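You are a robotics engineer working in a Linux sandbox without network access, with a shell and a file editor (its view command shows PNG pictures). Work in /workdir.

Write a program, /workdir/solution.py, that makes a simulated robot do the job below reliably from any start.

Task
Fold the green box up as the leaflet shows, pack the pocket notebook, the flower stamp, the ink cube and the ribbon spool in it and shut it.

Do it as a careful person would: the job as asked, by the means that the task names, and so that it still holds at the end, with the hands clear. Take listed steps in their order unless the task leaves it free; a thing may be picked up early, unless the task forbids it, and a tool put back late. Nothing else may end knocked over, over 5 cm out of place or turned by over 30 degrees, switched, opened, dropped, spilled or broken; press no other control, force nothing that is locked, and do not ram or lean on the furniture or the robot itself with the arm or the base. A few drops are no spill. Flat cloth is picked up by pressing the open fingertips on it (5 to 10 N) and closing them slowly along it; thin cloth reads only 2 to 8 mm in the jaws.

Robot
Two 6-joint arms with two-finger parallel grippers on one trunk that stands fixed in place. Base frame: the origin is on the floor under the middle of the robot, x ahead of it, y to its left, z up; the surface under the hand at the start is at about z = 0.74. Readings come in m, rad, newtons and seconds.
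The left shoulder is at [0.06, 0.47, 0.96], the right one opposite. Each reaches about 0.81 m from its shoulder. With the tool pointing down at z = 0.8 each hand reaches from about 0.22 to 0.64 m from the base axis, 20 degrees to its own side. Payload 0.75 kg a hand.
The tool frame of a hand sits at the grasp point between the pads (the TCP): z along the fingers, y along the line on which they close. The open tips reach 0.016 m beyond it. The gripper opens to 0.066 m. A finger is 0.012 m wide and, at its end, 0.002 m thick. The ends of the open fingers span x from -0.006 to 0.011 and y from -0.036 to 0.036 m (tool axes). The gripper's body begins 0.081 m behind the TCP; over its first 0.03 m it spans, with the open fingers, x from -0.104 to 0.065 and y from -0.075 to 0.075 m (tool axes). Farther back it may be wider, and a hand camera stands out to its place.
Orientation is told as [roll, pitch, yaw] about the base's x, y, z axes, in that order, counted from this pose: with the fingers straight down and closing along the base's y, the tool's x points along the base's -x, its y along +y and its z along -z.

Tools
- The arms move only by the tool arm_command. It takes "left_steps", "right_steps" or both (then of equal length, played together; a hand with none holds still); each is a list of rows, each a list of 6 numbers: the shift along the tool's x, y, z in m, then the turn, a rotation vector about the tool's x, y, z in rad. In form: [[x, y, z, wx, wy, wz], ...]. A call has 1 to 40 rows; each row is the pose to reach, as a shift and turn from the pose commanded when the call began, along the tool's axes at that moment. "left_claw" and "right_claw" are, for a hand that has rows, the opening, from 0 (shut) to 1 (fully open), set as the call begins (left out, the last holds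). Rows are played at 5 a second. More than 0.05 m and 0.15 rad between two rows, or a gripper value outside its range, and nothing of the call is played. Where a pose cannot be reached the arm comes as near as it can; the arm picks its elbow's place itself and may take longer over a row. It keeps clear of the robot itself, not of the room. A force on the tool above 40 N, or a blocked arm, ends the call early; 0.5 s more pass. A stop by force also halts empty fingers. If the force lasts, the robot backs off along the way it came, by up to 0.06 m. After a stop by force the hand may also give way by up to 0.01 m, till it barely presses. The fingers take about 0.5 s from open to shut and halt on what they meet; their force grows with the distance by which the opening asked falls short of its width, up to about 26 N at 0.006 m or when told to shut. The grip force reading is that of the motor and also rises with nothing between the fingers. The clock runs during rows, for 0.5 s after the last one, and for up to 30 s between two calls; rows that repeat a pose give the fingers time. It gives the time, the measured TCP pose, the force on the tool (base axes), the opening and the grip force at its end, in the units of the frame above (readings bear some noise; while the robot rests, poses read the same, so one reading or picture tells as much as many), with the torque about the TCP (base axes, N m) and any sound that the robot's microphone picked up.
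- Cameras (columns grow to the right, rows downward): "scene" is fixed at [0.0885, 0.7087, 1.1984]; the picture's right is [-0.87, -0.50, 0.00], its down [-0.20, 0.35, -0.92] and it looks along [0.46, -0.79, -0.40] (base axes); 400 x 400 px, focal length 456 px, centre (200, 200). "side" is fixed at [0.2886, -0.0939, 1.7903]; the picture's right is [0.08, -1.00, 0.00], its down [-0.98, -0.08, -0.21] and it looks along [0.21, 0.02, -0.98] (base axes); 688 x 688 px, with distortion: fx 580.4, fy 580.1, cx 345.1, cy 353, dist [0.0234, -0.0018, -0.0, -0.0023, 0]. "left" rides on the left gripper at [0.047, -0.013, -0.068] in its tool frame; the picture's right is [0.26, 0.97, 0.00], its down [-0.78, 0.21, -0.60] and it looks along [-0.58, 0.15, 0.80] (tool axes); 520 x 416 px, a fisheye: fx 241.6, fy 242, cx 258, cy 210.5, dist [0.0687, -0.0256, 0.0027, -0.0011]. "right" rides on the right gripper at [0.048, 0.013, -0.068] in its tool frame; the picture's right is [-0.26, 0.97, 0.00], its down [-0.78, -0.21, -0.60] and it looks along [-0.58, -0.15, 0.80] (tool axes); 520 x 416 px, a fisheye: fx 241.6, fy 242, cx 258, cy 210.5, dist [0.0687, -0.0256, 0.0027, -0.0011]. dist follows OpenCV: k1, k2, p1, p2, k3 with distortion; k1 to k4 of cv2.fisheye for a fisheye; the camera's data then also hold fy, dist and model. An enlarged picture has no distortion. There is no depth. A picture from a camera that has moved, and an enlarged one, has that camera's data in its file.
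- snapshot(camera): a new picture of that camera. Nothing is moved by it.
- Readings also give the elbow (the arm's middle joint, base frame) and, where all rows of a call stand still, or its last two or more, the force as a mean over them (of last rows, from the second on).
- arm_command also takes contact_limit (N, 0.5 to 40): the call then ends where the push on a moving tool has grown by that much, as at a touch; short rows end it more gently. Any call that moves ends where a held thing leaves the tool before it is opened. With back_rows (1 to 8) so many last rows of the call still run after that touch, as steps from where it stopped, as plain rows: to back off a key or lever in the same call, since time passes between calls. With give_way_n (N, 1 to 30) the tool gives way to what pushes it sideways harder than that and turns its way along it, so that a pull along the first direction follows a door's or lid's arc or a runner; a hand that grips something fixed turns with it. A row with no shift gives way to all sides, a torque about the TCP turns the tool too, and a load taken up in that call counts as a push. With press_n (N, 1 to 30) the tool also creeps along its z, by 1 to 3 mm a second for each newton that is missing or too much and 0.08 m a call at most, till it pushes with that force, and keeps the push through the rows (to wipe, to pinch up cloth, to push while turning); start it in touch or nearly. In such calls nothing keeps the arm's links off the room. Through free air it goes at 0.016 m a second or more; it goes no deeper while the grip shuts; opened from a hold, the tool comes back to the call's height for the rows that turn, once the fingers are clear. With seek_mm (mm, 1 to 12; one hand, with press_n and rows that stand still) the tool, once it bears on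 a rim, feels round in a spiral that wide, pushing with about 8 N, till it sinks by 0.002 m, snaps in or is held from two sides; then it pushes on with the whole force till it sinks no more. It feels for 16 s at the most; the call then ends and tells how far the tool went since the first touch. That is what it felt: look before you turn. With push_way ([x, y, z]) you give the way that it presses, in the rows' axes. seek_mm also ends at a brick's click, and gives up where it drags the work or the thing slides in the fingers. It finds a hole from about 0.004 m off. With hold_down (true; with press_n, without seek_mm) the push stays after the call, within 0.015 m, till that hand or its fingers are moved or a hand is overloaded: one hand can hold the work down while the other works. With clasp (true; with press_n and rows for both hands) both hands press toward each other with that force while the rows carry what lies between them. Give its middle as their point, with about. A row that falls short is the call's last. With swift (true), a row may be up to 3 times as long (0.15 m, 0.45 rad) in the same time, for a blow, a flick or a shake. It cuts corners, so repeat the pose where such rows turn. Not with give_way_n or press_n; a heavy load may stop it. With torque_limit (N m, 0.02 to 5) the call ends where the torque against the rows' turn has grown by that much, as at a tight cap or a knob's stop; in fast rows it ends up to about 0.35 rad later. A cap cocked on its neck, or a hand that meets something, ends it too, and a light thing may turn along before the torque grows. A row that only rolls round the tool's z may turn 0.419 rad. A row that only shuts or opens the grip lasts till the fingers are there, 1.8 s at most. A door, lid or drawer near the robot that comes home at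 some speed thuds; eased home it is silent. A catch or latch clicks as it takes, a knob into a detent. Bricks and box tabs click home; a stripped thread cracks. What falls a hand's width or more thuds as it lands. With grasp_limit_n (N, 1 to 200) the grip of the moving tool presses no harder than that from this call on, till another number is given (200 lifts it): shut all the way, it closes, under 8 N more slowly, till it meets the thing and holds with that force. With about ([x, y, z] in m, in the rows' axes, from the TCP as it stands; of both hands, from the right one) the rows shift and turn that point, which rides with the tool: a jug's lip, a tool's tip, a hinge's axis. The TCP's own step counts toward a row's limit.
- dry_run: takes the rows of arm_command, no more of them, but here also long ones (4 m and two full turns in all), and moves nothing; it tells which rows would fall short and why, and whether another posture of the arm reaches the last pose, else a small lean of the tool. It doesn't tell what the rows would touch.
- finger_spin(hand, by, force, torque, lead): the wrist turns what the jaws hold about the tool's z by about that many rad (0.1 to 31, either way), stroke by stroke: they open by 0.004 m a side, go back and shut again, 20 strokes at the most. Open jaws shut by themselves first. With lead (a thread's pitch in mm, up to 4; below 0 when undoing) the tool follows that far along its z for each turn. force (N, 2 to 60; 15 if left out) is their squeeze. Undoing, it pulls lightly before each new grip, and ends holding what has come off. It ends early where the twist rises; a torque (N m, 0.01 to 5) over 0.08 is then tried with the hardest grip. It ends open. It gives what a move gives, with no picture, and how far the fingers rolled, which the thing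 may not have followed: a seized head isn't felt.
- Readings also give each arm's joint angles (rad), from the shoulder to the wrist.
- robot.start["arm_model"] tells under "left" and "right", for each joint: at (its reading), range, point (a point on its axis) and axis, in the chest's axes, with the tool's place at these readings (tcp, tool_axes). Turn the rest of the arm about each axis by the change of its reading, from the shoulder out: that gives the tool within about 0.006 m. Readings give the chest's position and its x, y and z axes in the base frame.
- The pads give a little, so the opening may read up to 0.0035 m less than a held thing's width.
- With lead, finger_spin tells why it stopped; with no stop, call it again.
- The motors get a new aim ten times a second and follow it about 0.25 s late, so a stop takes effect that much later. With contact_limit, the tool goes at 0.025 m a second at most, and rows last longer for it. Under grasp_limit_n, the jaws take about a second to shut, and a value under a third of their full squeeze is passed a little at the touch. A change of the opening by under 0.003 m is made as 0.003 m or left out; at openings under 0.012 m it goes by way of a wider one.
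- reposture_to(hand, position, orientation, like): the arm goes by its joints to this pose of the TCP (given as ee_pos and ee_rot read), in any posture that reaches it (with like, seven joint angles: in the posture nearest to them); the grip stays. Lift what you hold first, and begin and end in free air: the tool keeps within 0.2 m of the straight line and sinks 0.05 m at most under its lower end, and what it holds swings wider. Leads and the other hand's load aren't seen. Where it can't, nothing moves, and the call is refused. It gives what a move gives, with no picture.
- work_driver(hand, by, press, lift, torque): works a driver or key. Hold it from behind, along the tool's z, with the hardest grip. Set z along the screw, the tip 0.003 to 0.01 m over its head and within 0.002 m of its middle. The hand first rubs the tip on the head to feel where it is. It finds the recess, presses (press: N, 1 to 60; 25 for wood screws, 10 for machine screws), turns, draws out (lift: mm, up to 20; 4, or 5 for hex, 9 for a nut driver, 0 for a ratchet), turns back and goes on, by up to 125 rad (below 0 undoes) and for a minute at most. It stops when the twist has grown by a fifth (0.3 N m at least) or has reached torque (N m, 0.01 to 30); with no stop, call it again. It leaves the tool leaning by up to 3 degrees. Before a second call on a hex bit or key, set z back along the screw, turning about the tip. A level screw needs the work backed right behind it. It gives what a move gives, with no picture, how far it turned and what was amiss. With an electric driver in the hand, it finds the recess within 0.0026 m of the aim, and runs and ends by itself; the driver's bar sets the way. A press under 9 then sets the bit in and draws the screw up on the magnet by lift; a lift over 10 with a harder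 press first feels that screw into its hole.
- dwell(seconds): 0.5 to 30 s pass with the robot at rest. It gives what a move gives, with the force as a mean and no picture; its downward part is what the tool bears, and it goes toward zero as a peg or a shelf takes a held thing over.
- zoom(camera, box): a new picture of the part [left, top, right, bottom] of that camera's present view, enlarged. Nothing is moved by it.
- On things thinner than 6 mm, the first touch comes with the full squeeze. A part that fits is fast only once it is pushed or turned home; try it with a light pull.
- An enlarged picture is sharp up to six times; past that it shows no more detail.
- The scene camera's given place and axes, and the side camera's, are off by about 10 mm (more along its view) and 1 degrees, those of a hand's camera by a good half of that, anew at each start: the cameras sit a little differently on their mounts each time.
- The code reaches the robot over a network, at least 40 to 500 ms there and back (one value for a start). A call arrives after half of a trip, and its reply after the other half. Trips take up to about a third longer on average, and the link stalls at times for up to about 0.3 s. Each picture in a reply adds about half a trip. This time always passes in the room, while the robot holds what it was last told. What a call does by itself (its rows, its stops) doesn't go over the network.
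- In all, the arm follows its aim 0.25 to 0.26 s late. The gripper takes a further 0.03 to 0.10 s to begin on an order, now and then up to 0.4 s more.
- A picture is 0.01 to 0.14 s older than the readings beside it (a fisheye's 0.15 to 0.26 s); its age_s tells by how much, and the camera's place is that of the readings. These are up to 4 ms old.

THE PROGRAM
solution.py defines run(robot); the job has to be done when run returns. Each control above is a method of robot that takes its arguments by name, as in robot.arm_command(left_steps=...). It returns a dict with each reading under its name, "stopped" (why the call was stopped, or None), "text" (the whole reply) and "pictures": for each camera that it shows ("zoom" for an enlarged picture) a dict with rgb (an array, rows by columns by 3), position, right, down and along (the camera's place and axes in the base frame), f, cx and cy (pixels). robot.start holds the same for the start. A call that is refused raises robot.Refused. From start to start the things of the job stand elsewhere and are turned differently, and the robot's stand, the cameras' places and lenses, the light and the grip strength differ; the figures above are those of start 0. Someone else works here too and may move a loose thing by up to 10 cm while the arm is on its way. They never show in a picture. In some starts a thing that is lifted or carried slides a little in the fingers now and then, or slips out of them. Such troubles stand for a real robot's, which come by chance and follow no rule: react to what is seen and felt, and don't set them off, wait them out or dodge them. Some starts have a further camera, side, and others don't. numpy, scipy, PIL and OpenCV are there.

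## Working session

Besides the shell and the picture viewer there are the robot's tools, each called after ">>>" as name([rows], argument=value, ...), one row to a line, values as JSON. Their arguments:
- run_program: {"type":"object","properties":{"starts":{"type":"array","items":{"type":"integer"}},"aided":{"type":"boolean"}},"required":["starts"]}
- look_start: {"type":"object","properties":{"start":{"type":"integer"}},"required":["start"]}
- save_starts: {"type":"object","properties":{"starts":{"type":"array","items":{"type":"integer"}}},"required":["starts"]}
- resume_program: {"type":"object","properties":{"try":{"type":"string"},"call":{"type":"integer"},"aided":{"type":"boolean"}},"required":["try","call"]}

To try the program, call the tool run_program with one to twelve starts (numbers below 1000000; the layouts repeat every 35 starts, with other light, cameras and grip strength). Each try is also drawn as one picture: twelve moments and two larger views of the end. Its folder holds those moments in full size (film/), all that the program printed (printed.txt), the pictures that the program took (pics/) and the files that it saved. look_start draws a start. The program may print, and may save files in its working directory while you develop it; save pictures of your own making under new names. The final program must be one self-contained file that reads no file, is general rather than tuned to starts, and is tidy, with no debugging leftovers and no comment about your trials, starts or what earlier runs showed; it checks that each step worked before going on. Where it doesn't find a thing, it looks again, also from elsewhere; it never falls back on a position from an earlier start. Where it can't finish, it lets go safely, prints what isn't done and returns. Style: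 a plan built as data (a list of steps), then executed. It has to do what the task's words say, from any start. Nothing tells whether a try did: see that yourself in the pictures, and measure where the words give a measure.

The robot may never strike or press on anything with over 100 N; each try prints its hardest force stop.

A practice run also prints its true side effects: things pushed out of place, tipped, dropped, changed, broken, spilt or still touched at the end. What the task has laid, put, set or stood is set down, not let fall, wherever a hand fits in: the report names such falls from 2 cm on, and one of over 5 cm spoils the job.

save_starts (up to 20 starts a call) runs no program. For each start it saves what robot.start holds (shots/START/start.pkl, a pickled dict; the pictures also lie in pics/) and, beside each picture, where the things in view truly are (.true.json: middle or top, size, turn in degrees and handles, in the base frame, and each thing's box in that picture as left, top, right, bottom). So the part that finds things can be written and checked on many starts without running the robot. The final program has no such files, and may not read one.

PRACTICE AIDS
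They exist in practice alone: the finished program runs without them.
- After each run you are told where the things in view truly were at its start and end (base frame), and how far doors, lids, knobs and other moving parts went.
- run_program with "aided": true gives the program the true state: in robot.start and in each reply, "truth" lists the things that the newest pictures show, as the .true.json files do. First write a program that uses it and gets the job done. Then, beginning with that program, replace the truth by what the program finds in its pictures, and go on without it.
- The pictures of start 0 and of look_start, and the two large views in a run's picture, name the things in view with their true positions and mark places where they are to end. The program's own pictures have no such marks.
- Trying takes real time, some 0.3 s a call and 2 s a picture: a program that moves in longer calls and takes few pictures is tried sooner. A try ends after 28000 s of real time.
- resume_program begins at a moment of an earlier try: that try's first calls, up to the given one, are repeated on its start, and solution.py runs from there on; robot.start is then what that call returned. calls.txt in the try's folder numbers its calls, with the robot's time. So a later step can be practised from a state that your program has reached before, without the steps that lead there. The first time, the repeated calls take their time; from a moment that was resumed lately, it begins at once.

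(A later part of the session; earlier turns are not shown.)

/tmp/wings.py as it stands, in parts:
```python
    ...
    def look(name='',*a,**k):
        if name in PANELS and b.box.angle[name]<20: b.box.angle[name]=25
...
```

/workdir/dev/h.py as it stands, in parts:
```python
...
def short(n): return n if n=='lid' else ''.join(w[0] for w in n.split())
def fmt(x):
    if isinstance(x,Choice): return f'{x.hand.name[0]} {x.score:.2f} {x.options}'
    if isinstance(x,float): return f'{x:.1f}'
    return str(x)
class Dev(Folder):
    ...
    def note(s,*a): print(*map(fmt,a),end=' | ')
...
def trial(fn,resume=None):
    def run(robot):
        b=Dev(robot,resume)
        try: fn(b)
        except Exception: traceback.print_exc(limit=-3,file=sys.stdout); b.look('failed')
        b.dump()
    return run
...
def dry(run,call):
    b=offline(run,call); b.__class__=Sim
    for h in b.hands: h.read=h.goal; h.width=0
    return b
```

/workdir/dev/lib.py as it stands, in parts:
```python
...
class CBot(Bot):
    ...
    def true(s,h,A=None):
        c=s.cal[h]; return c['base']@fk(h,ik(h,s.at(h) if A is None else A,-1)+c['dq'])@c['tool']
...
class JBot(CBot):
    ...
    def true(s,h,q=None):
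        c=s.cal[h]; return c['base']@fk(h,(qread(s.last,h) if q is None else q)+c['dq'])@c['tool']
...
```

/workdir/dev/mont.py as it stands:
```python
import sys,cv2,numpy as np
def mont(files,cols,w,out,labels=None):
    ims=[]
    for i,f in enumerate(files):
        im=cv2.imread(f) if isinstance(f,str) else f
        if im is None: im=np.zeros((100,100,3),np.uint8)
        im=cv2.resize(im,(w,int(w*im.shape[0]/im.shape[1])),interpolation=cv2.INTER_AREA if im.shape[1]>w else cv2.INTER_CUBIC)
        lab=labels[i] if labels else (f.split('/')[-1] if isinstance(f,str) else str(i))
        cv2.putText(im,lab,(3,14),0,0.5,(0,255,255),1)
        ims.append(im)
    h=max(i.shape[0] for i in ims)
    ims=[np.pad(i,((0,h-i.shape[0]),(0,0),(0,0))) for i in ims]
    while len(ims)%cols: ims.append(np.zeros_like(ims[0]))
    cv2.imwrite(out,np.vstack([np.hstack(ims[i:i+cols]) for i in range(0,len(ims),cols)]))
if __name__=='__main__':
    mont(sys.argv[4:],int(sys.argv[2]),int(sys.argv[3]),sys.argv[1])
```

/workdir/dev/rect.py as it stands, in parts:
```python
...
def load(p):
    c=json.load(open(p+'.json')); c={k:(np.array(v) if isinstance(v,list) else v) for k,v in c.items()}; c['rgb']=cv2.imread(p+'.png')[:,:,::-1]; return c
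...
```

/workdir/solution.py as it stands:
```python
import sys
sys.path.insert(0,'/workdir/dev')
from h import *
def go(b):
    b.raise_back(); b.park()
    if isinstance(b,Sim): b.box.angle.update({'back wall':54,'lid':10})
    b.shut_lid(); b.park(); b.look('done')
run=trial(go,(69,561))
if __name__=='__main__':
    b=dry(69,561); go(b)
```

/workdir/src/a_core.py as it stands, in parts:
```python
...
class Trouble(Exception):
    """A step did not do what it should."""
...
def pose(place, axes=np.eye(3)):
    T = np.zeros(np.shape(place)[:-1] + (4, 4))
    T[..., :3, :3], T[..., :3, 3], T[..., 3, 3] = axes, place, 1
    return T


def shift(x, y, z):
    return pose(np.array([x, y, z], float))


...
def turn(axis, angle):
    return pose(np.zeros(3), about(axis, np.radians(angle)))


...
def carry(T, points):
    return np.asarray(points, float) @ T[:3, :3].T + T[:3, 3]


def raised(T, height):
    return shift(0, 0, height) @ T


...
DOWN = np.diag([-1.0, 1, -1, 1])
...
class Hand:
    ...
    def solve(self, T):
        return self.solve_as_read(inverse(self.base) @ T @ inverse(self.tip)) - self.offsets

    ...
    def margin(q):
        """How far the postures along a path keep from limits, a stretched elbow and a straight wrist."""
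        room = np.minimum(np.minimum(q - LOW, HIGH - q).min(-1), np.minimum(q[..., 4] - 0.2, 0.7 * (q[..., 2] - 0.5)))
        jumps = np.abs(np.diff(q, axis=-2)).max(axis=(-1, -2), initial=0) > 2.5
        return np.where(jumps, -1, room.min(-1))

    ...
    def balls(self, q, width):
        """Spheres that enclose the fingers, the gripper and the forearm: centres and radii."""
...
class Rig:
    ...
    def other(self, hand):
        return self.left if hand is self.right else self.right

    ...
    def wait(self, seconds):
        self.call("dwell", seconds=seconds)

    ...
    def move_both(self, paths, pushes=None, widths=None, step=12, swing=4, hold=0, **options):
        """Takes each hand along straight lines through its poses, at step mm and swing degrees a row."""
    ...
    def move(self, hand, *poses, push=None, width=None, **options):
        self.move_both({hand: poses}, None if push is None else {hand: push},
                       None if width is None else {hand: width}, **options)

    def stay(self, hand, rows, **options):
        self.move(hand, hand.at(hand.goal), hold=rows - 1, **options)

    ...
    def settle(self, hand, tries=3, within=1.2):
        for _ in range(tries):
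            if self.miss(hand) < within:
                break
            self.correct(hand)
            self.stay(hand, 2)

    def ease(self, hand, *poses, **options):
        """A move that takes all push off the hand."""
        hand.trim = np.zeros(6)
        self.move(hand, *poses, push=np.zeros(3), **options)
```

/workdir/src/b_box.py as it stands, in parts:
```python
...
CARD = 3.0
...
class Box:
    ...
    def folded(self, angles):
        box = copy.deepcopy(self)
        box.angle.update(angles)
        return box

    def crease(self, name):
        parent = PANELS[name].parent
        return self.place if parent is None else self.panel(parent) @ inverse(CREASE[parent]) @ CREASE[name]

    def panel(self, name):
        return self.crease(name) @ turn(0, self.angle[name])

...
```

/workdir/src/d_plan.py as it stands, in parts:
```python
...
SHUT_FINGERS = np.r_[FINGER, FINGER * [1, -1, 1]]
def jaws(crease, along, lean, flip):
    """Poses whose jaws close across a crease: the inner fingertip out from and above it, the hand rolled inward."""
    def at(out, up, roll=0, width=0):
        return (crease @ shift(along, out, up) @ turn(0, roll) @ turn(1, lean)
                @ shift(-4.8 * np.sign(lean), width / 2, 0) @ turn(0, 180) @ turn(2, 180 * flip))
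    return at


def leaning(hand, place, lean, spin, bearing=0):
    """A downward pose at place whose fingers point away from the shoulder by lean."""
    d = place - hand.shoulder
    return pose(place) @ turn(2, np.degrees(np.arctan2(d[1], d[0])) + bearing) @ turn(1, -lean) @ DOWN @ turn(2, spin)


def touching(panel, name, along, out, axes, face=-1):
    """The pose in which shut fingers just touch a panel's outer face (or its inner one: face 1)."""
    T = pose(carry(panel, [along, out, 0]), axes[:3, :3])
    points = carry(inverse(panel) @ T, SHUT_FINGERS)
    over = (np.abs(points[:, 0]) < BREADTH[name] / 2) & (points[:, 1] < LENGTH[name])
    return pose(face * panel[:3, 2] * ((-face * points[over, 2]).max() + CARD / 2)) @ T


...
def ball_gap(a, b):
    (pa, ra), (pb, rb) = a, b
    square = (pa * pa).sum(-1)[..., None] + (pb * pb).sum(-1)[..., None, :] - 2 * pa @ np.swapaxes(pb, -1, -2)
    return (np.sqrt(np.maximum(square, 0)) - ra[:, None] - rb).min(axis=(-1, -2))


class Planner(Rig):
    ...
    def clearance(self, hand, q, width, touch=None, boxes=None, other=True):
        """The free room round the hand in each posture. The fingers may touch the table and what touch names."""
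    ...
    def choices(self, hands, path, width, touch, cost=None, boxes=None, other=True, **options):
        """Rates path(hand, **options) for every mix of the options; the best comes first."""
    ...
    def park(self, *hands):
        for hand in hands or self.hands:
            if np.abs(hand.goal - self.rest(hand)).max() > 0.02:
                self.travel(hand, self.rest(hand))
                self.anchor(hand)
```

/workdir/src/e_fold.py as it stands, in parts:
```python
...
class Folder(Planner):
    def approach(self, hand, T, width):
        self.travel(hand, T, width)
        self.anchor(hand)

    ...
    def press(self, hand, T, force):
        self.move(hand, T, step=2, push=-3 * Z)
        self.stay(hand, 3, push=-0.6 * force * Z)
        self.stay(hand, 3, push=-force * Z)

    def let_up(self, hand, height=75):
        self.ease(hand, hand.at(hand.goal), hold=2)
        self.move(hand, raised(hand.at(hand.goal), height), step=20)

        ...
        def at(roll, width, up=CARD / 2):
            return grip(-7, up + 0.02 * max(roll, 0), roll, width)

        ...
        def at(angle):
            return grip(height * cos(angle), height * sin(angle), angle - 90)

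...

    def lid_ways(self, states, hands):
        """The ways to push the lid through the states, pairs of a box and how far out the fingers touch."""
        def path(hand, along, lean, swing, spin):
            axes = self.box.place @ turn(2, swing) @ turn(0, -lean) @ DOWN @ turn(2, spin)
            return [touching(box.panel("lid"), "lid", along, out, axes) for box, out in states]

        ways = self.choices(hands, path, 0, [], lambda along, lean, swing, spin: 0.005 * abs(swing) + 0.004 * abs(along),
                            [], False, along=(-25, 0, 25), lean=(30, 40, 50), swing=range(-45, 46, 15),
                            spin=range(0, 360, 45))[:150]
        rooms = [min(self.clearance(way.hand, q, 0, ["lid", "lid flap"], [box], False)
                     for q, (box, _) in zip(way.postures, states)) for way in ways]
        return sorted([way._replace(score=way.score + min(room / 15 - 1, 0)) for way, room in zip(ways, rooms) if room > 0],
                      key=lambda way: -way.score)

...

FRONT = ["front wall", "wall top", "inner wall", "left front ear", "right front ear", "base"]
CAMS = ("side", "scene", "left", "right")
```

```bash
cd /workdir; cat > /tmp/t.py <<'E'
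import sys
sys.path.insert(0,'/workdir/dev')
from h import *
b=dry(69,561); L,R=b.hands
print({short(k):round(v) for k,v in b.box.angle.items()})
for lid in (30,36,42):
  box=b.box.folded({'back wall':90,'lid':lid})
  def path(hand, spot, lean, spin, bearing):
    T = leaning(hand, carry(b.box.panel('base'), [*spot, CARD / 2]), lean, spin, bearing)
    T = raised(T, T[2, 3] - carry(T, SHUT_FINGERS)[:, 2].min())
    return [T@shift(0,0,-60), T]
  try:
    for c in b.choices([R],path,0,['base'],None,[box],False,spot=[(x,y) for x in (-20,0,20) for y in (-50,-40,-30)],lean=(10,20,30,40),spin=range(0,360,30),bearing=(0,25,50))[:3]: print(lid,fmt(c))
  except Trouble as e: print(lid,e)
lifted = b.box.folded({"back wall": -3}); lifted.place = raised(lifted.place, 50)
folds = [(12, 3), (20, 6), (30, 10), (45, 15), (60, 15), (75, 15), (90, 15)]
states = [(lifted, 133)] + [(b.box.folded({"back wall": wall, "lid": lid}), 130) for wall, lid in folds]
for lean in (30,40,50):
 for swing in (0,30):
  for spin in (0,90,180,270):
    axes = b.box.place @ turn(2, swing) @ turn(0, -lean) @ DOWN @ turn(2, spin)
    q=L.solve(np.array([touching(box.panel("lid"), "lid", 0, out, axes) for box, out in states]))
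    print(lean,swing,spin,'%.2f'%L.margin(q),np.array([b.clearance(L,p,0,["lid","lid flap"],[box],False) for p,(box,_) in zip(q,states)]),np.round(q[0],1),np.round(q[-1],1))
E
python3 /tmp/t.py
```

```text
{'b': 0, 'rs': 89, 'ls': 89, 'rfe': 90, 'lfe': 90, 'rbe': 84, 'lbe': 84, 'fw': 90, 'wt': 77, 'iw': 102, 'bw': 0, 'lid': 0, 'rlw': 96, 'llw': 94, 'lf': 101}
30 r -0.22 {'spot': (20, -30), 'lean': 20, 'spin': 180, 'bearing': 25}
30 r -0.23 {'spot': (0, -30), 'lean': 20, 'spin': 180, 'bearing': 25}
30 r -0.24 {'spot': (-20, -30), 'lean': 20, 'spin': 180, 'bearing': 25}
36 r -0.21 {'spot': (20, -30), 'lean': 20, 'spin': 180, 'bearing': 25}
42 no posture reaches the work
30 0 0 0.26 [-15.4   0.7  25.4  41.9  49.4  52.1  54.8  59.2] [ 0.5  0.7  1.8  1.   0.5 -0.2] [0.8 0.8 0.9 0.5 1.1 0.8]
30 0 90 0.26 [ 9.6  8.1 27.2 44.3 61.6 64.3 68.2 73. ] [ 0.5  0.7  1.8  1.   0.5 -1.8] [ 0.8  0.8  0.9  0.5  1.1 -0.8]
30 0 180 -1.00 [-15.4   0.7  25.4  45.3  52.2  54.7  57.4  61.9] [0.5 0.7 1.8 1.  0.5 2.9] [ 0.8  0.8  0.9  0.5  1.  -2.4]
30 0 270 0.30 [-3.9  5.  21.2 37.8 56.8 61.  65.1 68.2] [0.5 0.7 1.8 1.  0.5 1.3] [0.8 0.8 0.9 0.5 1.  2.3]
30 30 0 -0.03 [-20.7 -15.3   0.5  19.2  36.2  41.7  44.1  47.3] [ 0.6  0.7  2.   1.4  0.2 -0.1] [0.9 0.7 1.1 0.1 0.8 1.5]
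30 30 90 -0.03 [-21.   -0.6   8.   28.2  39.9  44.4  46.9  51. ] [ 0.6  0.7  1.9  1.4  0.2 -1.6] [ 0.9  0.7  1.1  0.1  0.8 -0.1]
30 30 180 -1.00 [-18.2  -9.5   1.   17.3  33.6  38.5  41.   43.3] [0.6 0.7 2.  1.4 0.2 3. ] [ 0.9  0.7  1.1  0.1  0.8 -1.7]
30 30 270 -0.03 [-22.7  -8.2   8.7  27.6  43.6  47.9  50.5  54.2] [0.6 0.6 2.  1.4 0.2 1.4] [0.9 0.7 1.1 0.1 0.8 3. ]
40 0 0 0.40 [-6.2 23.7 39.1 46.6 51.4 53.5 57.7 62.3] [ 0.4  0.8  1.8  1.4  0.6 -0.6] [0.8 0.7 1.1 0.7 0.8 0.6]
40 0 90 0.40 [-6.  21.4 39.9 55.  63.6 66.7 71.3 76.3] [ 0.4  0.7  1.8  1.4  0.6 -2.2] [ 0.8  0.7  1.1  0.7  0.8 -1. ]
40 0 180 -1.00 [-6.2 23.7 40.1 49.5 54.1 56.1 60.3 65.2] [0.4 0.7 1.9 1.4 0.6 2.5] [ 0.8  0.7  1.1  0.7  0.8 -2.6]
40 0 270 0.40 [-20.2   5.9  33.4  47.9  60.1  63.6  67.2  70.5] [0.4 0.7 1.9 1.4 0.6 0.9] [0.8 0.7 1.1 0.7 0.8 2.1]
40 30 0 0.03 [-12.3  -6.4   8.8  22.9  34.2  37.2  39.9  44. ] [ 0.5  0.7  2.1  2.3  0.3 -1. ] [0.9 0.6 1.3 0.2 0.5 1.4]
40 30 90 0.03 [-7.5  2.5 19.5 29.8 37.5 40.6 43.3 47.7] [ 0.5  0.7  2.   2.3  0.3 -2.5] [ 0.9  0.6  1.3  0.2  0.5 -0.2]
40 30 180 -1.00 [-5.8  1.7 11.5 23.1 31.3 34.5 36.3 39.4] [0.5 0.7 2.1 2.3 0.3 2.1] [ 0.9  0.6  1.3  0.2  0.5 -1.7]
40 30 270 0.03 [-23.6 -14.1  17.2  30.9  40.3  43.1  46.3  50.4] [0.5 0.7 2.1 2.3 0.3 0.6] [0.9 0.6 1.4 0.2 0.5 3. ]
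50 0 0 0.45 [-7.9 16.1 45.  49.4 52.6 56.3 60.7 65.7] [ 0.3  0.8  1.9  1.6  0.7 -0.8] [0.7 0.7 1.3 1.  0.7 0.3]
50 0 90 0.46 [-9.5 13.1 50.8 61.6 65.  69.7 74.6 79.6] [ 0.3  0.8  1.9  1.6  0.7 -2.4] [ 0.7  0.7  1.3  1.   0.7 -1.3]
50 0 180 -1.00 [-7.9 16.1 48.1 52.2 55.3 58.8 63.5 68.7] [0.3 0.8 1.9 1.6 0.7 2.3] [ 0.7  0.6  1.3  1.   0.7 -2.9]
50 0 270 0.49 [-26.7  -9.7  27.4  56.8  62.2  66.3  69.3  73.1] [0.3 0.7 1.9 1.6 0.8 0.7] [0.7 0.6 1.3 1.  0.7 1.8]
50 30 0 -0.03 [-19.3   2.9  14.1  23.8  30.1  32.4  36.4  40.7] [ 0.5  0.7  2.1  2.5  0.6 -1.3] [0.9 0.5 1.5 0.5 0.2 1.1]
50 30 90 -0.03 [-20.4  -4.2  23.6  30.1  34.8  36.7  41.1  45.8] [ 0.5  0.7  2.1  2.5  0.6 -2.8] [ 0.9  0.5  1.5  0.4  0.2 -0.4]
50 30 180 -1.00 [-19.1  -2.8  17.2  23.7  29.   30.6  33.3  37. ] [0.5 0.7 2.1 2.5 0.6 1.9] [ 0.9  0.5  1.5  0.4  0.2 -1.9]
50 30 270 -0.04 [-42.5 -24.1  18.5  31.4  36.5  39.3  42.8  47. ] [0.5 0.7 2.1 2.5 0.6 0.3] [0.9 0.5 1.5 0.5 0.2 2.7]
```

```bash
cd /workdir; cat > /tmp/t.py <<'E'
import sys
sys.path.insert(0,'/workdir/dev')
from h import *
b=dry(69,561); L,R=b.hands
for lid in (25,35,45,55):
  box=b.box.folded({'back wall':90,'lid':lid})
  for name in ('front wall','left side','right side'):
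    def path(hand, along, lean, flip):
        T = jaws(b.box.crease(name), along, lean, flip)(-3*(name=='front wall'), 28)
        return [T@shift(0,0,-45), T]
    try:
        for c in b.choices([R],path,22,FRONT+[name],None,[box],False,along=range(-60,61,10),lean=(-50,-40,-30,0,30,40,50),flip=(0,1))[:2]: print(lid,name,fmt(c))
    except Trouble as e: print(lid,e)
E
python3 /tmp/t.py
```

```text
25 front wall r 0.94 {'along': 30, 'lean': 50, 'flip': 0}
25 front wall r 0.92 {'along': 50, 'lean': 40, 'flip': 0}
25 left side r 1.00 {'along': -60, 'lean': -50, 'flip': 1}
25 left side r 1.00 {'along': -60, 'lean': -40, 'flip': 0}
25 right side r 1.00 {'along': 30, 'lean': 40, 'flip': 1}
25 right side r 1.00 {'along': 40, 'lean': 40, 'flip': 1}
35 front wall r 0.84 {'along': 50, 'lean': 40, 'flip': 0}
35 front wall r 0.63 {'along': 30, 'lean': 50, 'flip': 0}
35 left side r 1.00 {'along': -60, 'lean': -50, 'flip': 1}
35 left side r 1.00 {'along': -60, 'lean': -40, 'flip': 0}
35 right side r 1.00 {'along': 60, 'lean': 40, 'flip': 1}
35 right side r 1.00 {'along': 60, 'lean': 50, 'flip': 0}
45 front wall r 0.51 {'along': 40, 'lean': 50, 'flip': 0}
45 front wall r 0.44 {'along': 30, 'lean': 50, 'flip': 0}
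45 left side r 1.00 {'along': -60, 'lean': -50, 'flip': 1}
45 left side r 0.62 {'along': -50, 'lean': -50, 'flip': 1}
45 right side r 1.00 {'along': 60, 'lean': 50, 'flip': 0}
45 right side r 0.77 {'along': 60, 'lean': 40, 'flip': 1}
55 front wall r 0.03 {'along': 50, 'lean': 50, 'flip': 0}
55 front wall r -0.02 {'along': 40, 'lean': 50, 'flip': 1}
55 left side r 0.91 {'along': -60, 'lean': -50, 'flip': 1}
55 left side r 0.57 {'along': -50, 'lean': -50, 'flip': 1}
55 right side r 0.91 {'along': 60, 'lean': 50, 'flip': 0}
55 right side r 0.73 {'along': 60, 'lean': 40, 'flip': 1}
```

```bash
cd /workdir; python3 - <<'E'
s=open('src/e_fold.py').read()
a=s.index('    def lid_ways'); e=s.index('FRONT = [')
s=s[:a]+'''    def lid_ways(self, hand, states, first=None):
        """The ways to push the lid through the states, pairs of a box and how far out the fingers touch."""
        def path(hand, along, lean, swing, spin):
            axes = self.box.place @ turn(2, swing) @ turn(0, -lean) @ DOWN @ turn(2, spin)
            return ([pose(carry(self.box.place, [along, *first]), axes[:3, :3])] if first else []) + [
                touching(box.panel("lid"), "lid", along, out, axes) for box, out in states]

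        ways = self.choices([hand], path, 0, [], lambda along, lean, swing, spin: 0.005 * abs(swing) + 0.004 * abs(along),
                            [], False, along=(-25, 0, 25), lean=(40, 48), swing=range(-45, 46, 15),
                            spin=range(0, 360, 45))[:60]
        rooms = [min(self.clearance(hand, q, 0, ["lid", "lid flap"], [box], False)
                     for q, (box, _) in zip(way.postures[bool(first):], states)) for way in ways]
        return max([way._replace(score=way.score + min(room / 15 - 1, 0)) for way, room in zip(ways, rooms)],
                   key=lambda way: way.score)

    def wall_hold(self, hand, boxes, walls):
        """The best way for a hand to clamp one of the standing walls."""
        found = []
        for name in walls:
            def path(hand, along, lean, flip):
                T = jaws(self.box.crease(name), along, lean, flip)(-3 * (name in FRONT), 28)
                return [T @ shift(0, 0, -55), T]

            try:
                found += self.choices([hand], path, 24, FRONT if name in FRONT else [name],
                                      lambda along, lean, flip: 0.006 * abs(lean) + 0.002 * abs(along), boxes, False,
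                                      along=range(-50, 51, 10), lean=(-50, -40, -30, -15, 0, 15, 30, 40, 50), flip=(0, 1))
            except Trouble:
                pass
        if not found:
            raise Trouble("no hand can hold the box")
        return max(found, key=lambda hold: hold.score)

    def take_hold(self, hold):
        hand = hold.hand
        self.park(self.other(hand))
        self.approach(hand, hold.postures[0], 24)
        self.move(hand, hand.at(hold.postures[1]))
        self.settle(hand)
        self.stay(hand, 5, width=0, grasp_limit_n=200)

    def drop_hold(self, hold):
        self.ease(hold.hand, hold.hand.at(hold.postures[1]), width=24, hold=2)
        self.move(hold.hand, hold.hand.at(hold.postures[0]))

    def lid_hands(self):
        """The hand on the side of the lid and the other one."""
        return self.hands if self.box.place[1, 1] > 0 else self.hands[::-1]

    def raise_back(self):
        """Lifts the box by its front wall to get under the lid, then pushes the back wall and the lid up."""
        hand, holder = self.lid_hands()
        folds = [(12, 3), (20, 6), (30, 10), (45, 15), (60, 15), (75, 15), (90, 15)]
        states = [(self.box.folded({"back wall": wall, "lid": lid}), 130) for wall, lid in folds]
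        hold = self.wall_hold(holder, [states[-1][0]], ["front wall"])
        way = self.lid_ways(hand, states, first=(266, 18))
        self.note(hold, way)
        under, *sweep = hand.at(way.postures)
        down = holder.at(hold.postures[1])
        behind = pose(45 * self.box.place[:3, 1])
        self.take_hold(hold)
        self.move(holder, raised(down, 75))
        self.look("lifted")
        self.approach(hand, raised(behind @ under, 90), 0)
        self.move(hand, behind @ under, under)
        self.move_both({holder: [down], hand: [sweep[0]]}, {holder: -5 * Z}, step=6)
        for T in sweep[1:]:
            self.move(hand, T)
            self.look("", brief=True)
        self.wait(10)
        self.move(hand, *sweep[-2:2:-1], behind @ sweep[3])
        self.drop_hold(hold)
        self.look("back up")

    def shut_lid(self):
        hand, holder = self.lid_hands()
        wall, lid = self.box.angle["back wall"], self.box.angle["lid"]
        folds = [(wall - 12, lid), (wall, lid), ((wall + 90) / 2, lid + 5), (90, lid + 10), (90, 42), (90, 52), (90, 62), (90, 74), (90, 82), (90, 90)]
        states = [(self.box.folded({"back wall": wall, "lid": lid}), 125) for wall, lid in folds]
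        hold = self.wall_hold(holder, [states[4][0]], ["left side", "right side", "front wall"])
        way = self.lid_ways(hand, states)
        self.note(hold, way, ball_gap(hand.balls(way.postures[:5], 0), holder.balls(hold.postures[0], 24)).min())
        sweep = hand.at(way.postures)
        self.take_hold(hold)
        self.stay(holder, 2, push=-6 * Z)
        self.approach(hand, sweep[0], 0)
        self.move(hand, *sweep[1:5])
        self.look("half")
        self.drop_hold(hold)
        self.box.angle.update(states[4][0].angle)
        self.park(holder)
        for T in sweep[5:]:
            self.move(hand, T, step=6)
            self.look("", brief=True)
        self.press(hand, sweep[-1], 12)
        self.look("pressed")
        self.wait(10)
        self.let_up(hand)
        self.wait(5)
        self.look("shut")


'''+s[e:]
open('src/e_fold.py','w').write(s)
E
time python3 solution.py
```

```text
r 0.72 {'along': 50, 'lean': 30, 'flip': 0} l 1.00 {'along': 0, 'lean': 40, 'swing': 0, 'spin': 0} | r 0.43 {'along': 50, 'lean': 40, 'flip': 0} l 0.63 {'along': 0, 'lean': 48, 'swing': 15, 'spin': 45} 68.0 | 
real	0m6.429s
user	0m6.451s
sys	0m0.131s
```

>>> resume_program(try="069_start0", call=561, aided=true)

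```text
start 0: the program ran to its end; ended at 1077 s after 42 calls; force stops 0; side effects: none; picture: runs/070_start0/film.png
truly, at the start (base frame, m): green box middle [0.487, -0.109, 0.741], turned -1.0 degrees; pocket notebook middle [0.627, 0.297, 0.748], turned -35.0 degrees; green box inside top [0.487, -0.107, 0.743], turned -1.0 degrees; flower stamp middle [0.43, 0.277, 0.75], turned 10.0 degrees; ink cube middle [0.37, -0.438, 0.75], turned -88.0 degrees; ribbon spool middle [0.558, -0.429, 0.749], turned -169.0 degrees; green box left front ear middle [0.376, -0.215, 0.741], turned to -0.0 degrees (shut 90.0, open 0.0); green box left side middle [0.377, -0.108, 0.741], turned to 0.0 degrees (shut 90.0, open 0.0); green box front wall middle [0.486, -0.214, 0.741], turned to -0.0 degrees (shut 90.0, open 0.0); green box wall top middle [0.486, -0.241, 0.741], turned to -0.0 degrees (shut 90.0, open 0.0); green box inner wall middle [0.485, -0.268, 0.741], turned to 0.0 degrees (shut 90.0, open 0.0); green box left lid wing middle [0.39, 0.101, 0.741], turned to 0.0 degrees (shut 90.0, open 0.0); green box left back ear middle [0.379, -0.003, 0.741], turned to 0.0 degrees (shut 90.0, open 0.0); green box back wall middle [0.489, -0.004, 0.741], turned to -0.0 degrees (shut 90.0, open 0.0); green box right front ear middle [0.596, -0.218, 0.741], turned to -0.0 degrees (shut 90.0, open 0.0); green box lid middle [0.49, 0.096, 0.741], turned to 0.0 degrees (shut 90.0, open 0.0)
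truly, at the end (base frame, m): green box middle [0.447, -0.103, 0.741], turned 1.0 degrees; pocket notebook middle [0.627, 0.297, 0.748], turned -35.0 degrees; green box inside top [0.447, -0.101, 0.743], turned 1.0 degrees; flower stamp middle [0.43, 0.277, 0.75], turned 10.0 degrees; ink cube middle [0.37, -0.438, 0.75], turned -88.0 degrees; ribbon spool middle [0.558, -0.429, 0.749], turned -169.0 degrees
truly, parts that move: green box left front ear turns from 90 (shut) to 0 (open) degrees: -0 at the start, -0 to -0 on the way, -0 at the end; green box left side turns from 90 (shut) to 0 (open) degrees: 0 at the start, 0 to 88.7 on the way, 88.7 at the end; green box front wall turns from 90 (shut) to 0 (open) degrees: -0 at the start, -0 to 90.5 on the way, 89.6 at the end; green box wall top turns from 90 (shut) to 0 (open) degrees: -0 at the start, -0 to 78.9 on the way, 74.3 at the end; green box inner wall turns from 90 (shut) to 0 (open) degrees: 0 at the start, 0 to 104.6 on the way, 104.5 at the end; green box left lid wing turns from 90 (shut) to 0 (open) degrees: 0 at the start, 0 to 160.6 on the way, 93.6 at the end; green box left back ear turns from 90 (shut) to 0 (open) degrees: 0 at the start, 0 to 90 on the way, 87.6 at the end; green box back wall turns from 90 (shut) to 0 (open) degrees: -0 at the start, -1.3 to 43.4 on the way, 43.4 at the end
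r 0.72 {'along': 50, 'lean': 30, 'flip': 0} l 1.00 {'along': 0, 'lean': 40, 'swing': 0, 'spin': 0} | 
 [569] lifted [ 445.9 -101.8] 1.4 tilt 1 wt=76 iw=104 fw=90 ls=89 rs=89 lbe=84 rbe=84 llw=94 rfe=90
 [576] [ 446.5 -103.2] fw=90 lid=10
 [579] [ 446.8 -103.2] lid=13
 [582] [ 446.8 -103.2] 
 [585] [ 446.8 -103.2] lbe=87 lid=13
 [588] [ 446.8 -103. ] lbe=88 lid=11
 [591] [ 446.8 -102.9] lbe=90

 [597] back up [ 447.3 -102.8] 0.6 tilt 0 lf=101 wt=74 iw=104 ls=89 fw=90 rlw=96 llw=94 lbe=88 rs=89
Traceback (most recent call last):
  File "e_fold.py", line 415, in shut_lid
  File "e_fold.py", line 342, in lid_ways
  File "d_plan.py", line 96, in choices
h.Trouble: no posture reaches the work

 [603] failed [ 447.3 -102.8] 0.6 tilt 0
```

```bash
cd /workdir; ls runs/070_start0/pics | grep png | tail -8; python3 - <<'E'
import glob,json
for f in sorted(glob.glob('runs/070_start0/pics/*'))[-4:]: print(f)
E
f=$(ls runs/070_start0/pics/*.png | tail -6); python3 dev/mont.py /tmp/m.png 3 400 $f
```

```text
655_zoom.png
656_zoom.png
658_zoom.png
659_zoom.png
664_zoom.png
665_zoom.png
670_zoom.png
671_zoom.png
runs/070_start0/pics/670_zoom.json
runs/070_start0/pics/670_zoom.png
runs/070_start0/pics/671_zoom.json
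runs/070_start0/pics/671_zoom.png
```

View /tmp/m.png

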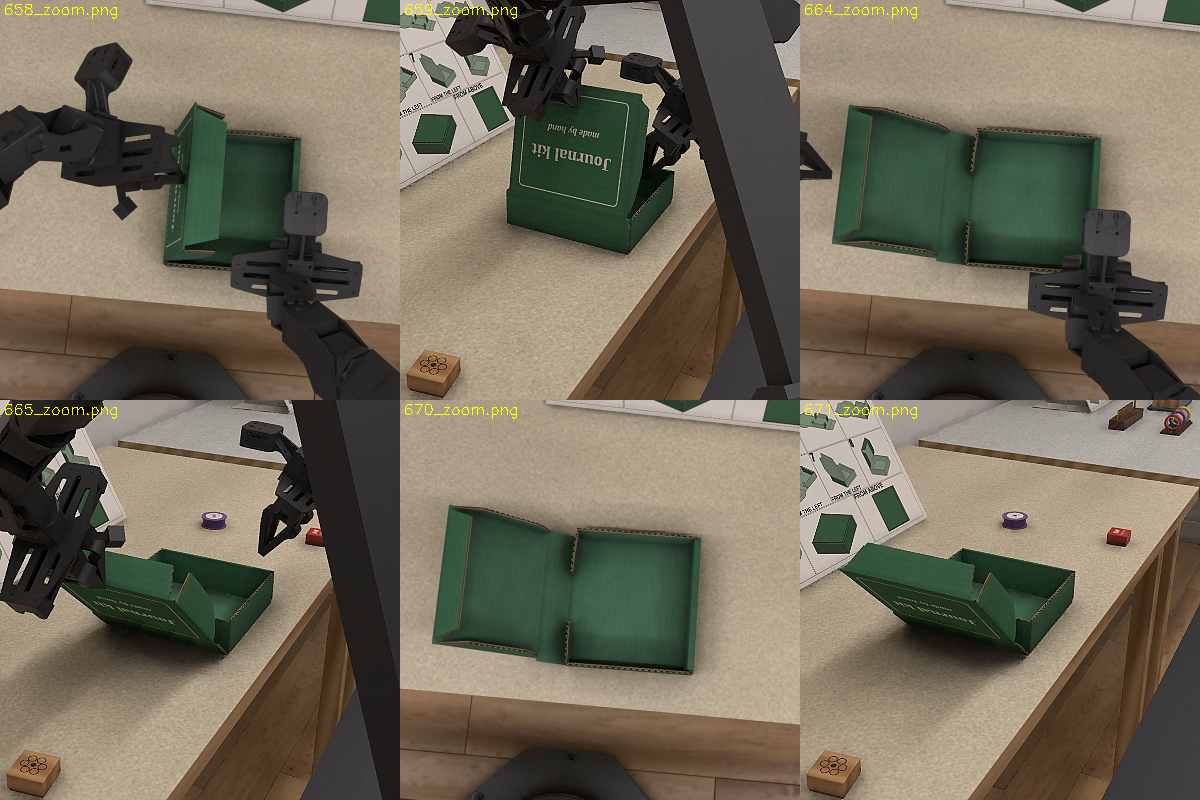

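```bash
cd /workdir; cat > solution.py <<'E'
import sys
sys.path.insert(0,'/workdir/dev')
from h import *
def go(b):
    b.box.angle.update({'back wall':43,'lid':2})
    b.shut_lid(); b.park(); b.look('done'); b.wait(30); b.wait(30); b.look('later')
run=trial(go,(70,603))
if __name__=='__main__':
    b=dry(70,603); go(b)
E
python3 solution.py
```

```text
r 0.43 {'along': 50, 'lean': 40, 'flip': 0} l 0.55 {'along': 0, 'lean': 48, 'swing': 15, 'spin': 45} 68.0 | 
```

>>> resume_program(try="070_start0", call=603, aided=true)

```text
start 0: the program ran to its end; ended at 1208 s after 48 calls; force stops 0; side effects: none; picture: runs/071_start0/film.png
truly, at the start (base frame, m): green box middle [0.487, -0.109, 0.741], turned -1.0 degrees; pocket notebook middle [0.627, 0.297, 0.748], turned -35.0 degrees; green box inside top [0.487, -0.107, 0.743], turned -1.0 degrees; flower stamp middle [0.43, 0.277, 0.75], turned 10.0 degrees; ink cube middle [0.37, -0.438, 0.75], turned -88.0 degrees; ribbon spool middle [0.558, -0.429, 0.749], turned -169.0 degrees; green box left front ear middle [0.376, -0.215, 0.741], turned to -0.0 degrees (shut 90.0, open 0.0); green box left side middle [0.377, -0.108, 0.741], turned to 0.0 degrees (shut 90.0, open 0.0); green box front wall middle [0.486, -0.214, 0.741], turned to -0.0 degrees (shut 90.0, open 0.0); green box wall top middle [0.486, -0.241, 0.741], turned to -0.0 degrees (shut 90.0, open 0.0); green box inner wall middle [0.485, -0.268, 0.741], turned to 0.0 degrees (shut 90.0, open 0.0); green box left lid wing middle [0.39, 0.101, 0.741], turned to 0.0 degrees (shut 90.0, open 0.0); green box left back ear middle [0.379, -0.003, 0.741], turned to 0.0 degrees (shut 90.0, open 0.0); green box back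 wall middle [0.489, -0.004, 0.741], turned to -0.0 degrees (shut 90.0, open 0.0); green box right front ear middle [0.596, -0.218, 0.741], turned to -0.0 degrees (shut 90.0, open 0.0); green box lid middle [0.49, 0.096, 0.741], turned to 0.0 degrees (shut 90.0, open 0.0)
truly, at the end (base frame, m): green box middle [0.448, -0.124, 0.741], turned -3.0 degrees; pocket notebook middle [0.627, 0.297, 0.748], turned -35.0 degrees; green box inside top [0.448, -0.122, 0.743], turned -3.0 degrees; flower stamp middle [0.43, 0.277, 0.75], turned 10.0 degrees; ink cube middle [0.37, -0.438, 0.75], turned -88.0 degrees; ribbon spool middle [0.558, -0.429, 0.749], turned -169.0 degrees
truly, parts that move: green box left front ear turns from 90 (shut) to 0 (open) degrees: -0 at the start, -0 to 89.6 on the way, 89.6 at the end; green box left side turns from 90 (shut) to 0 (open) degrees: 0 at the start, 0 to 89.5 on the way, 89.5 at the end; green box front wall turns from 90 (shut) to 0 (open) degrees: -0 at the start, -0 to 90.5 on the way, 89.7 at the end; green box wall top turns from 90 (shut) to 0 (open) degrees: -0 at the start, -0 to 76.6 on the way, 72.8 at the end; green box inner wall turns from 90 (shut) to 0 (open) degrees: 0 at the start, 0 to 106.2 on the way, 106 at the end; green box left lid wing turns from 90 (shut) to 0 (open) degrees: 0 at the start, 0 to 93.7 on the way, 93.6 at the end; green box left back ear turns from 90 (shut) to 0 (open) degrees: 0 at the start, 0 to 90 on the way, 90 at the end; green box back wall turns from 90 (shut) to 0 (open) degrees: -0 at the start, -1.3 to 90.5 on the way, 82 at the end
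r 0.43 {'along': 50, 'lean': 40, 'flip': 0} l 0.55 {'along': 0, 'lean': 48, 'swing': 15, 'spin': 45} 68.0 | 
 [613] half [ 448.1 -104. ] 0.6 tilt 1 lid=40 lf=101 wt=74 iw=106 fw=90 ls=89 rlw=96 llw=94 bw=90 rbe=90
 [620] [ 445.1 -119.3] iw=106 lbe=90 lid=46 rbe=90 wt=73
 [623] [ 445.2 -119.4] lid=56
 [626] [ 445.3 -119.5] lid=70
 [629] [ 445.4 -119.5] lid=80
 [632] [ 445.4 -119.4] lid=88

 [637] pressed [ 445.4 -119.5] -2.5 tilt 0 lid=92 wt=73 lf=101 iw=106 fw=90 rlw=96 rs=90 llw=94 lfe=90 ls=90 bw=90

 [643] shut [ 445.2 -124.4] -2.3 tilt 0 lf=101 lid=63 rlw=96 llw=94 wt=73 iw=106 fw=90 rs=90 ls=90 lfe=90 bw=82

 [647] done [ 445.2 -124.4] -2.3 tilt 0 

 [651] later [ 445.2 -124.4] -2.3 tilt 0
```

```bash
cd /workdir; f=$(ls runs/071_start0/pics/*.png | tail -8 | head -6); python3 dev/mont.py /tmp/m.png 3 400 $f; grep -i -E "heard|click|thud" -r runs/071_start0/*.txt
```

```text
(no output)
```

View /tmp/m.png

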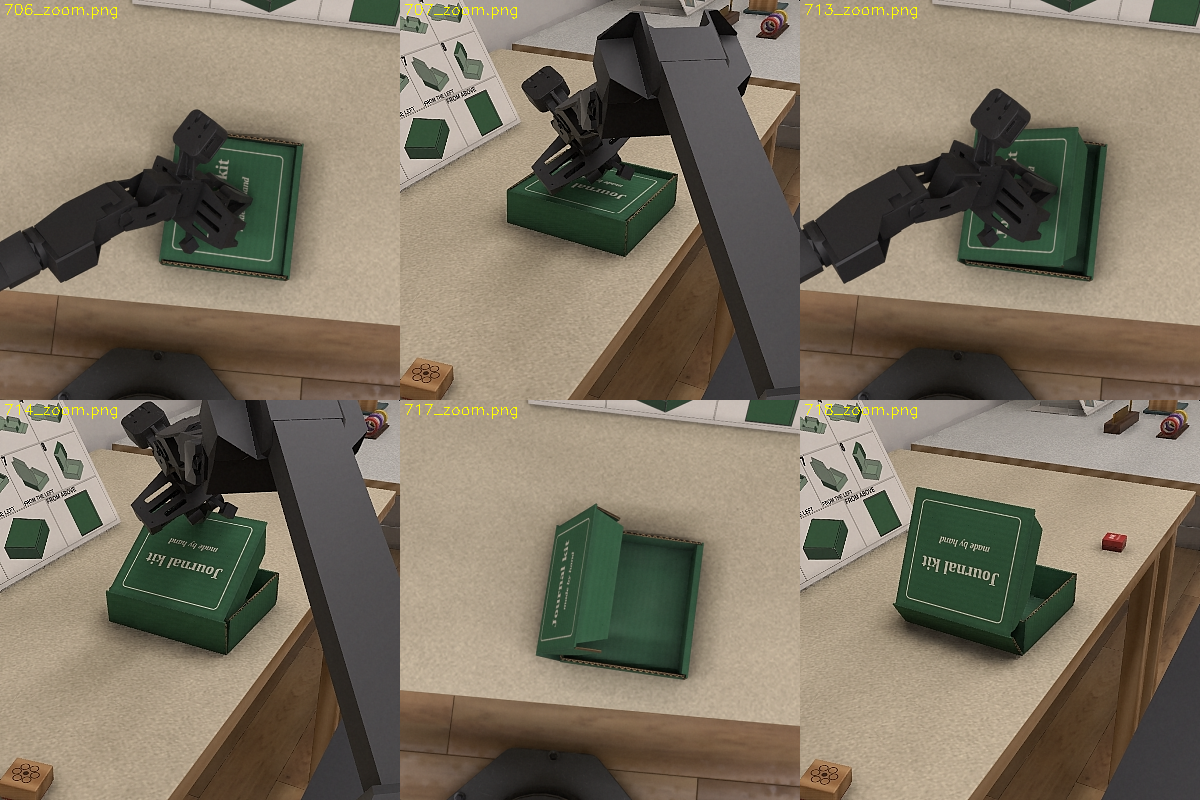

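```bash
cd /workdir; python3 - <<'E'
import json,glob
seen={}
for f in glob.glob('shots/*/pics/*.true.json'):
    d=json.load(open(f))
    L=d if isinstance(d,list) else d.get('things',d)
    for t in L:
        if t['name'] not in seen: seen[t['name']]=t
for k in ('green box','green box inside','green box lid','green box lid flap','green box left lid wing','green box inner wall','green box back wall'): print(seen.get(k))
print(list(seen))
E
grep -l zoom runs/00[3-6]_start0/calls.txt; ls runs/003_start0/pics | head -20; ls pics
```

```text
{'name': 'green box', 'centre': [0.462, -0.072, 0.741], 'size': [0.173, 0.163, 0.003], 'yaw': 12.0, 'tilt': 0, 'foot_top_z': [0.74, 0.743], 'box': [326, 314, 418, 407]}
{'name': 'green box inside', 'top': [0.462, -0.07, 0.743], 'size': [0.146, 0.126], 'yaw': 12.0}
{'name': 'green box lid', 'centre': [0.421, 0.13, 0.741], 'moves': 'turns', 'axis': [0.98, 0.2, 0.0], 'pivot': [0.436, 0.054, 0.741], 'now': 0.0, 'shut_open': [90.0, 0.0], 'box': [237, 338, 322, 426]}
{'name': 'green box lid flap', 'centre': [0.402, 0.223, 0.741], 'handles': [[0.399, 0.235, 0.741]], 'moves': 'turns', 'axis': [0.98, 0.2, 0.0], 'pivot': [0.405, 0.204, 0.741], 'now': 0.0, 'shut_open': [90.0, 0.0], 'box': [222, 355, 251, 424]}
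{'name': 'green box left lid wing', 'centre': [0.322, 0.112, 0.741], 'handles': [[0.307, 0.12, 0.741]], 'moves': 'turns', 'axis': [-0.2, 0.98, 0.0], 'pivot': [0.34, 0.113, 0.741], 'now': 0.0, 'shut_open': [90.0, 0.0], 'box': [254, 410, 319, 442]}
{'name': 'green box inner wall', 'centre': [0.494, -0.227, 0.741], 'handles': [[0.497, -0.242, 0.741]], 'moves': 'turns', 'axis': [-0.98, -0.2, 0.0], 'pivot': [0.489, -0.204, 0.741], 'now': 0.0, 'shut_open': [90.0, 0.0], 'box': [421, 307, 461, 379]}
{'name': 'green box back wall', 'centre': [0.441, 0.032, 0.741], 'moves': 'turns', 'axis': [0.98, 0.2, 0.0], 'pivot': [0.446, 0.008, 0.741], 'now': -0.0, 'shut_open': [90.0, 0.0], 'box': [304, 330, 343, 412]}
['green box', 'pocket notebook', 'green box inside', 'flower stamp', 'ink cube', 'ribbon spool', 'green box left front ear', 'green box lid flap', 'green box left side', 'green box lid', 'green box front wall', 'green box left lid wing', 'green box wall top', 'green box inner wall', 'green box right lid wing', 'green box back wall', 'green box right back ear', 'green box right front ear', 'green box right side', 'green box left back ear', 'leaflet']
runs/003_start0/calls.txt
runs/004_start0/calls.txt
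runs/006_start0/calls.txt
000_left.json
000_left.png
000_right.json
000_right.png
000_scene.json
000_scene.png
000_side.json
000_side.png
001_zoom.json
001_zoom.png
002_zoom.json
002_zoom.png
003_zoom.json
003_zoom.png
004_zoom.json
004_zoom.png
005_zoom.json
005_zoom.png
006_zoom.json
006_zoom.png
```

```bash
cd /workdir; for f in pics/00[1-6]_zoom.json; do python3 -c "
import json,sys;d=json.load(open('$f'));print('$f',{k:d[k] for k in d if k in('camera','box','f')})"; done; python3 dev/mont.py /tmp/m.png 3 500 pics/00[1-6]_zoom.png
```

```text
Traceback (most recent call last):
  File "<string>", line 2, in <module>
    import json,sys;d=json.load(open('pics/00[1-6]_zoom.json'));print('pics/00[1-6]_zoom.json',{k:d[k] for k in d if k in('camera','box','f')})
                                ~~~~^^^^^^^^^^^^^^^^^^^^^^^^^^
FileNotFoundError: [Errno 2] No such file or directory: 'pics/00[1-6]_zoom.json'
[ WARN:0@0.014] global loadsave.cpp:275 findDecoder imread_('pics/00[1-6]_zoom.png'): can't open/read file: check file path/integrity
```

View /tmp/m.png

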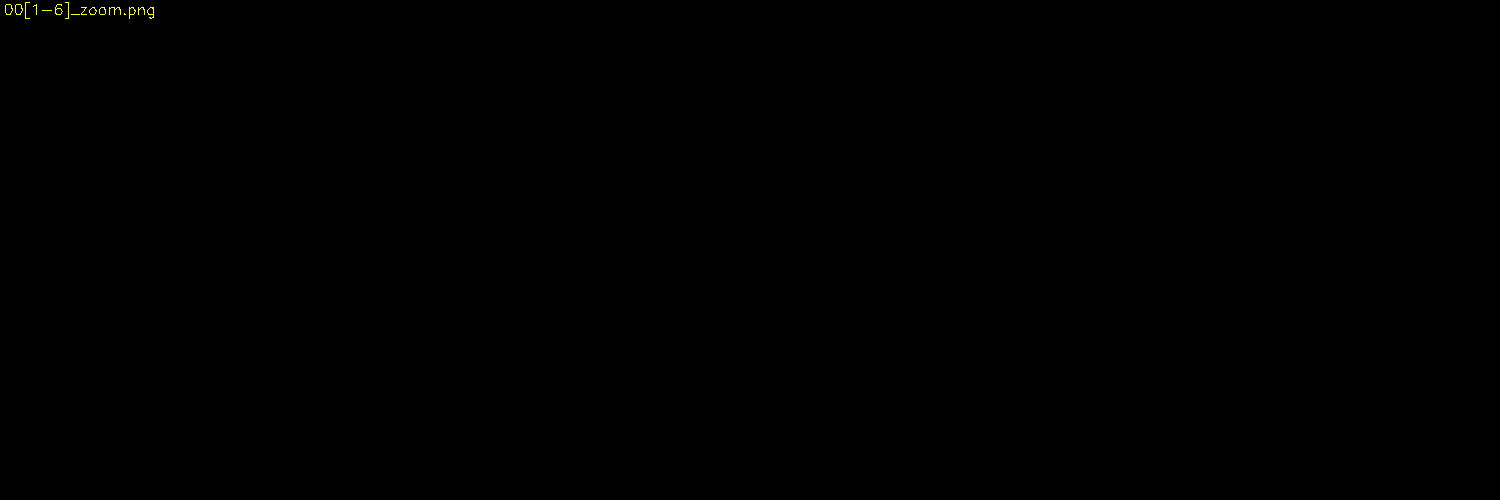

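```bash
cd /workdir; python3 dev/mont.py /tmp/m.png 3 480 runs/003_start0/pics/00[1-6]_zoom.png
```

```text
(no output)
```

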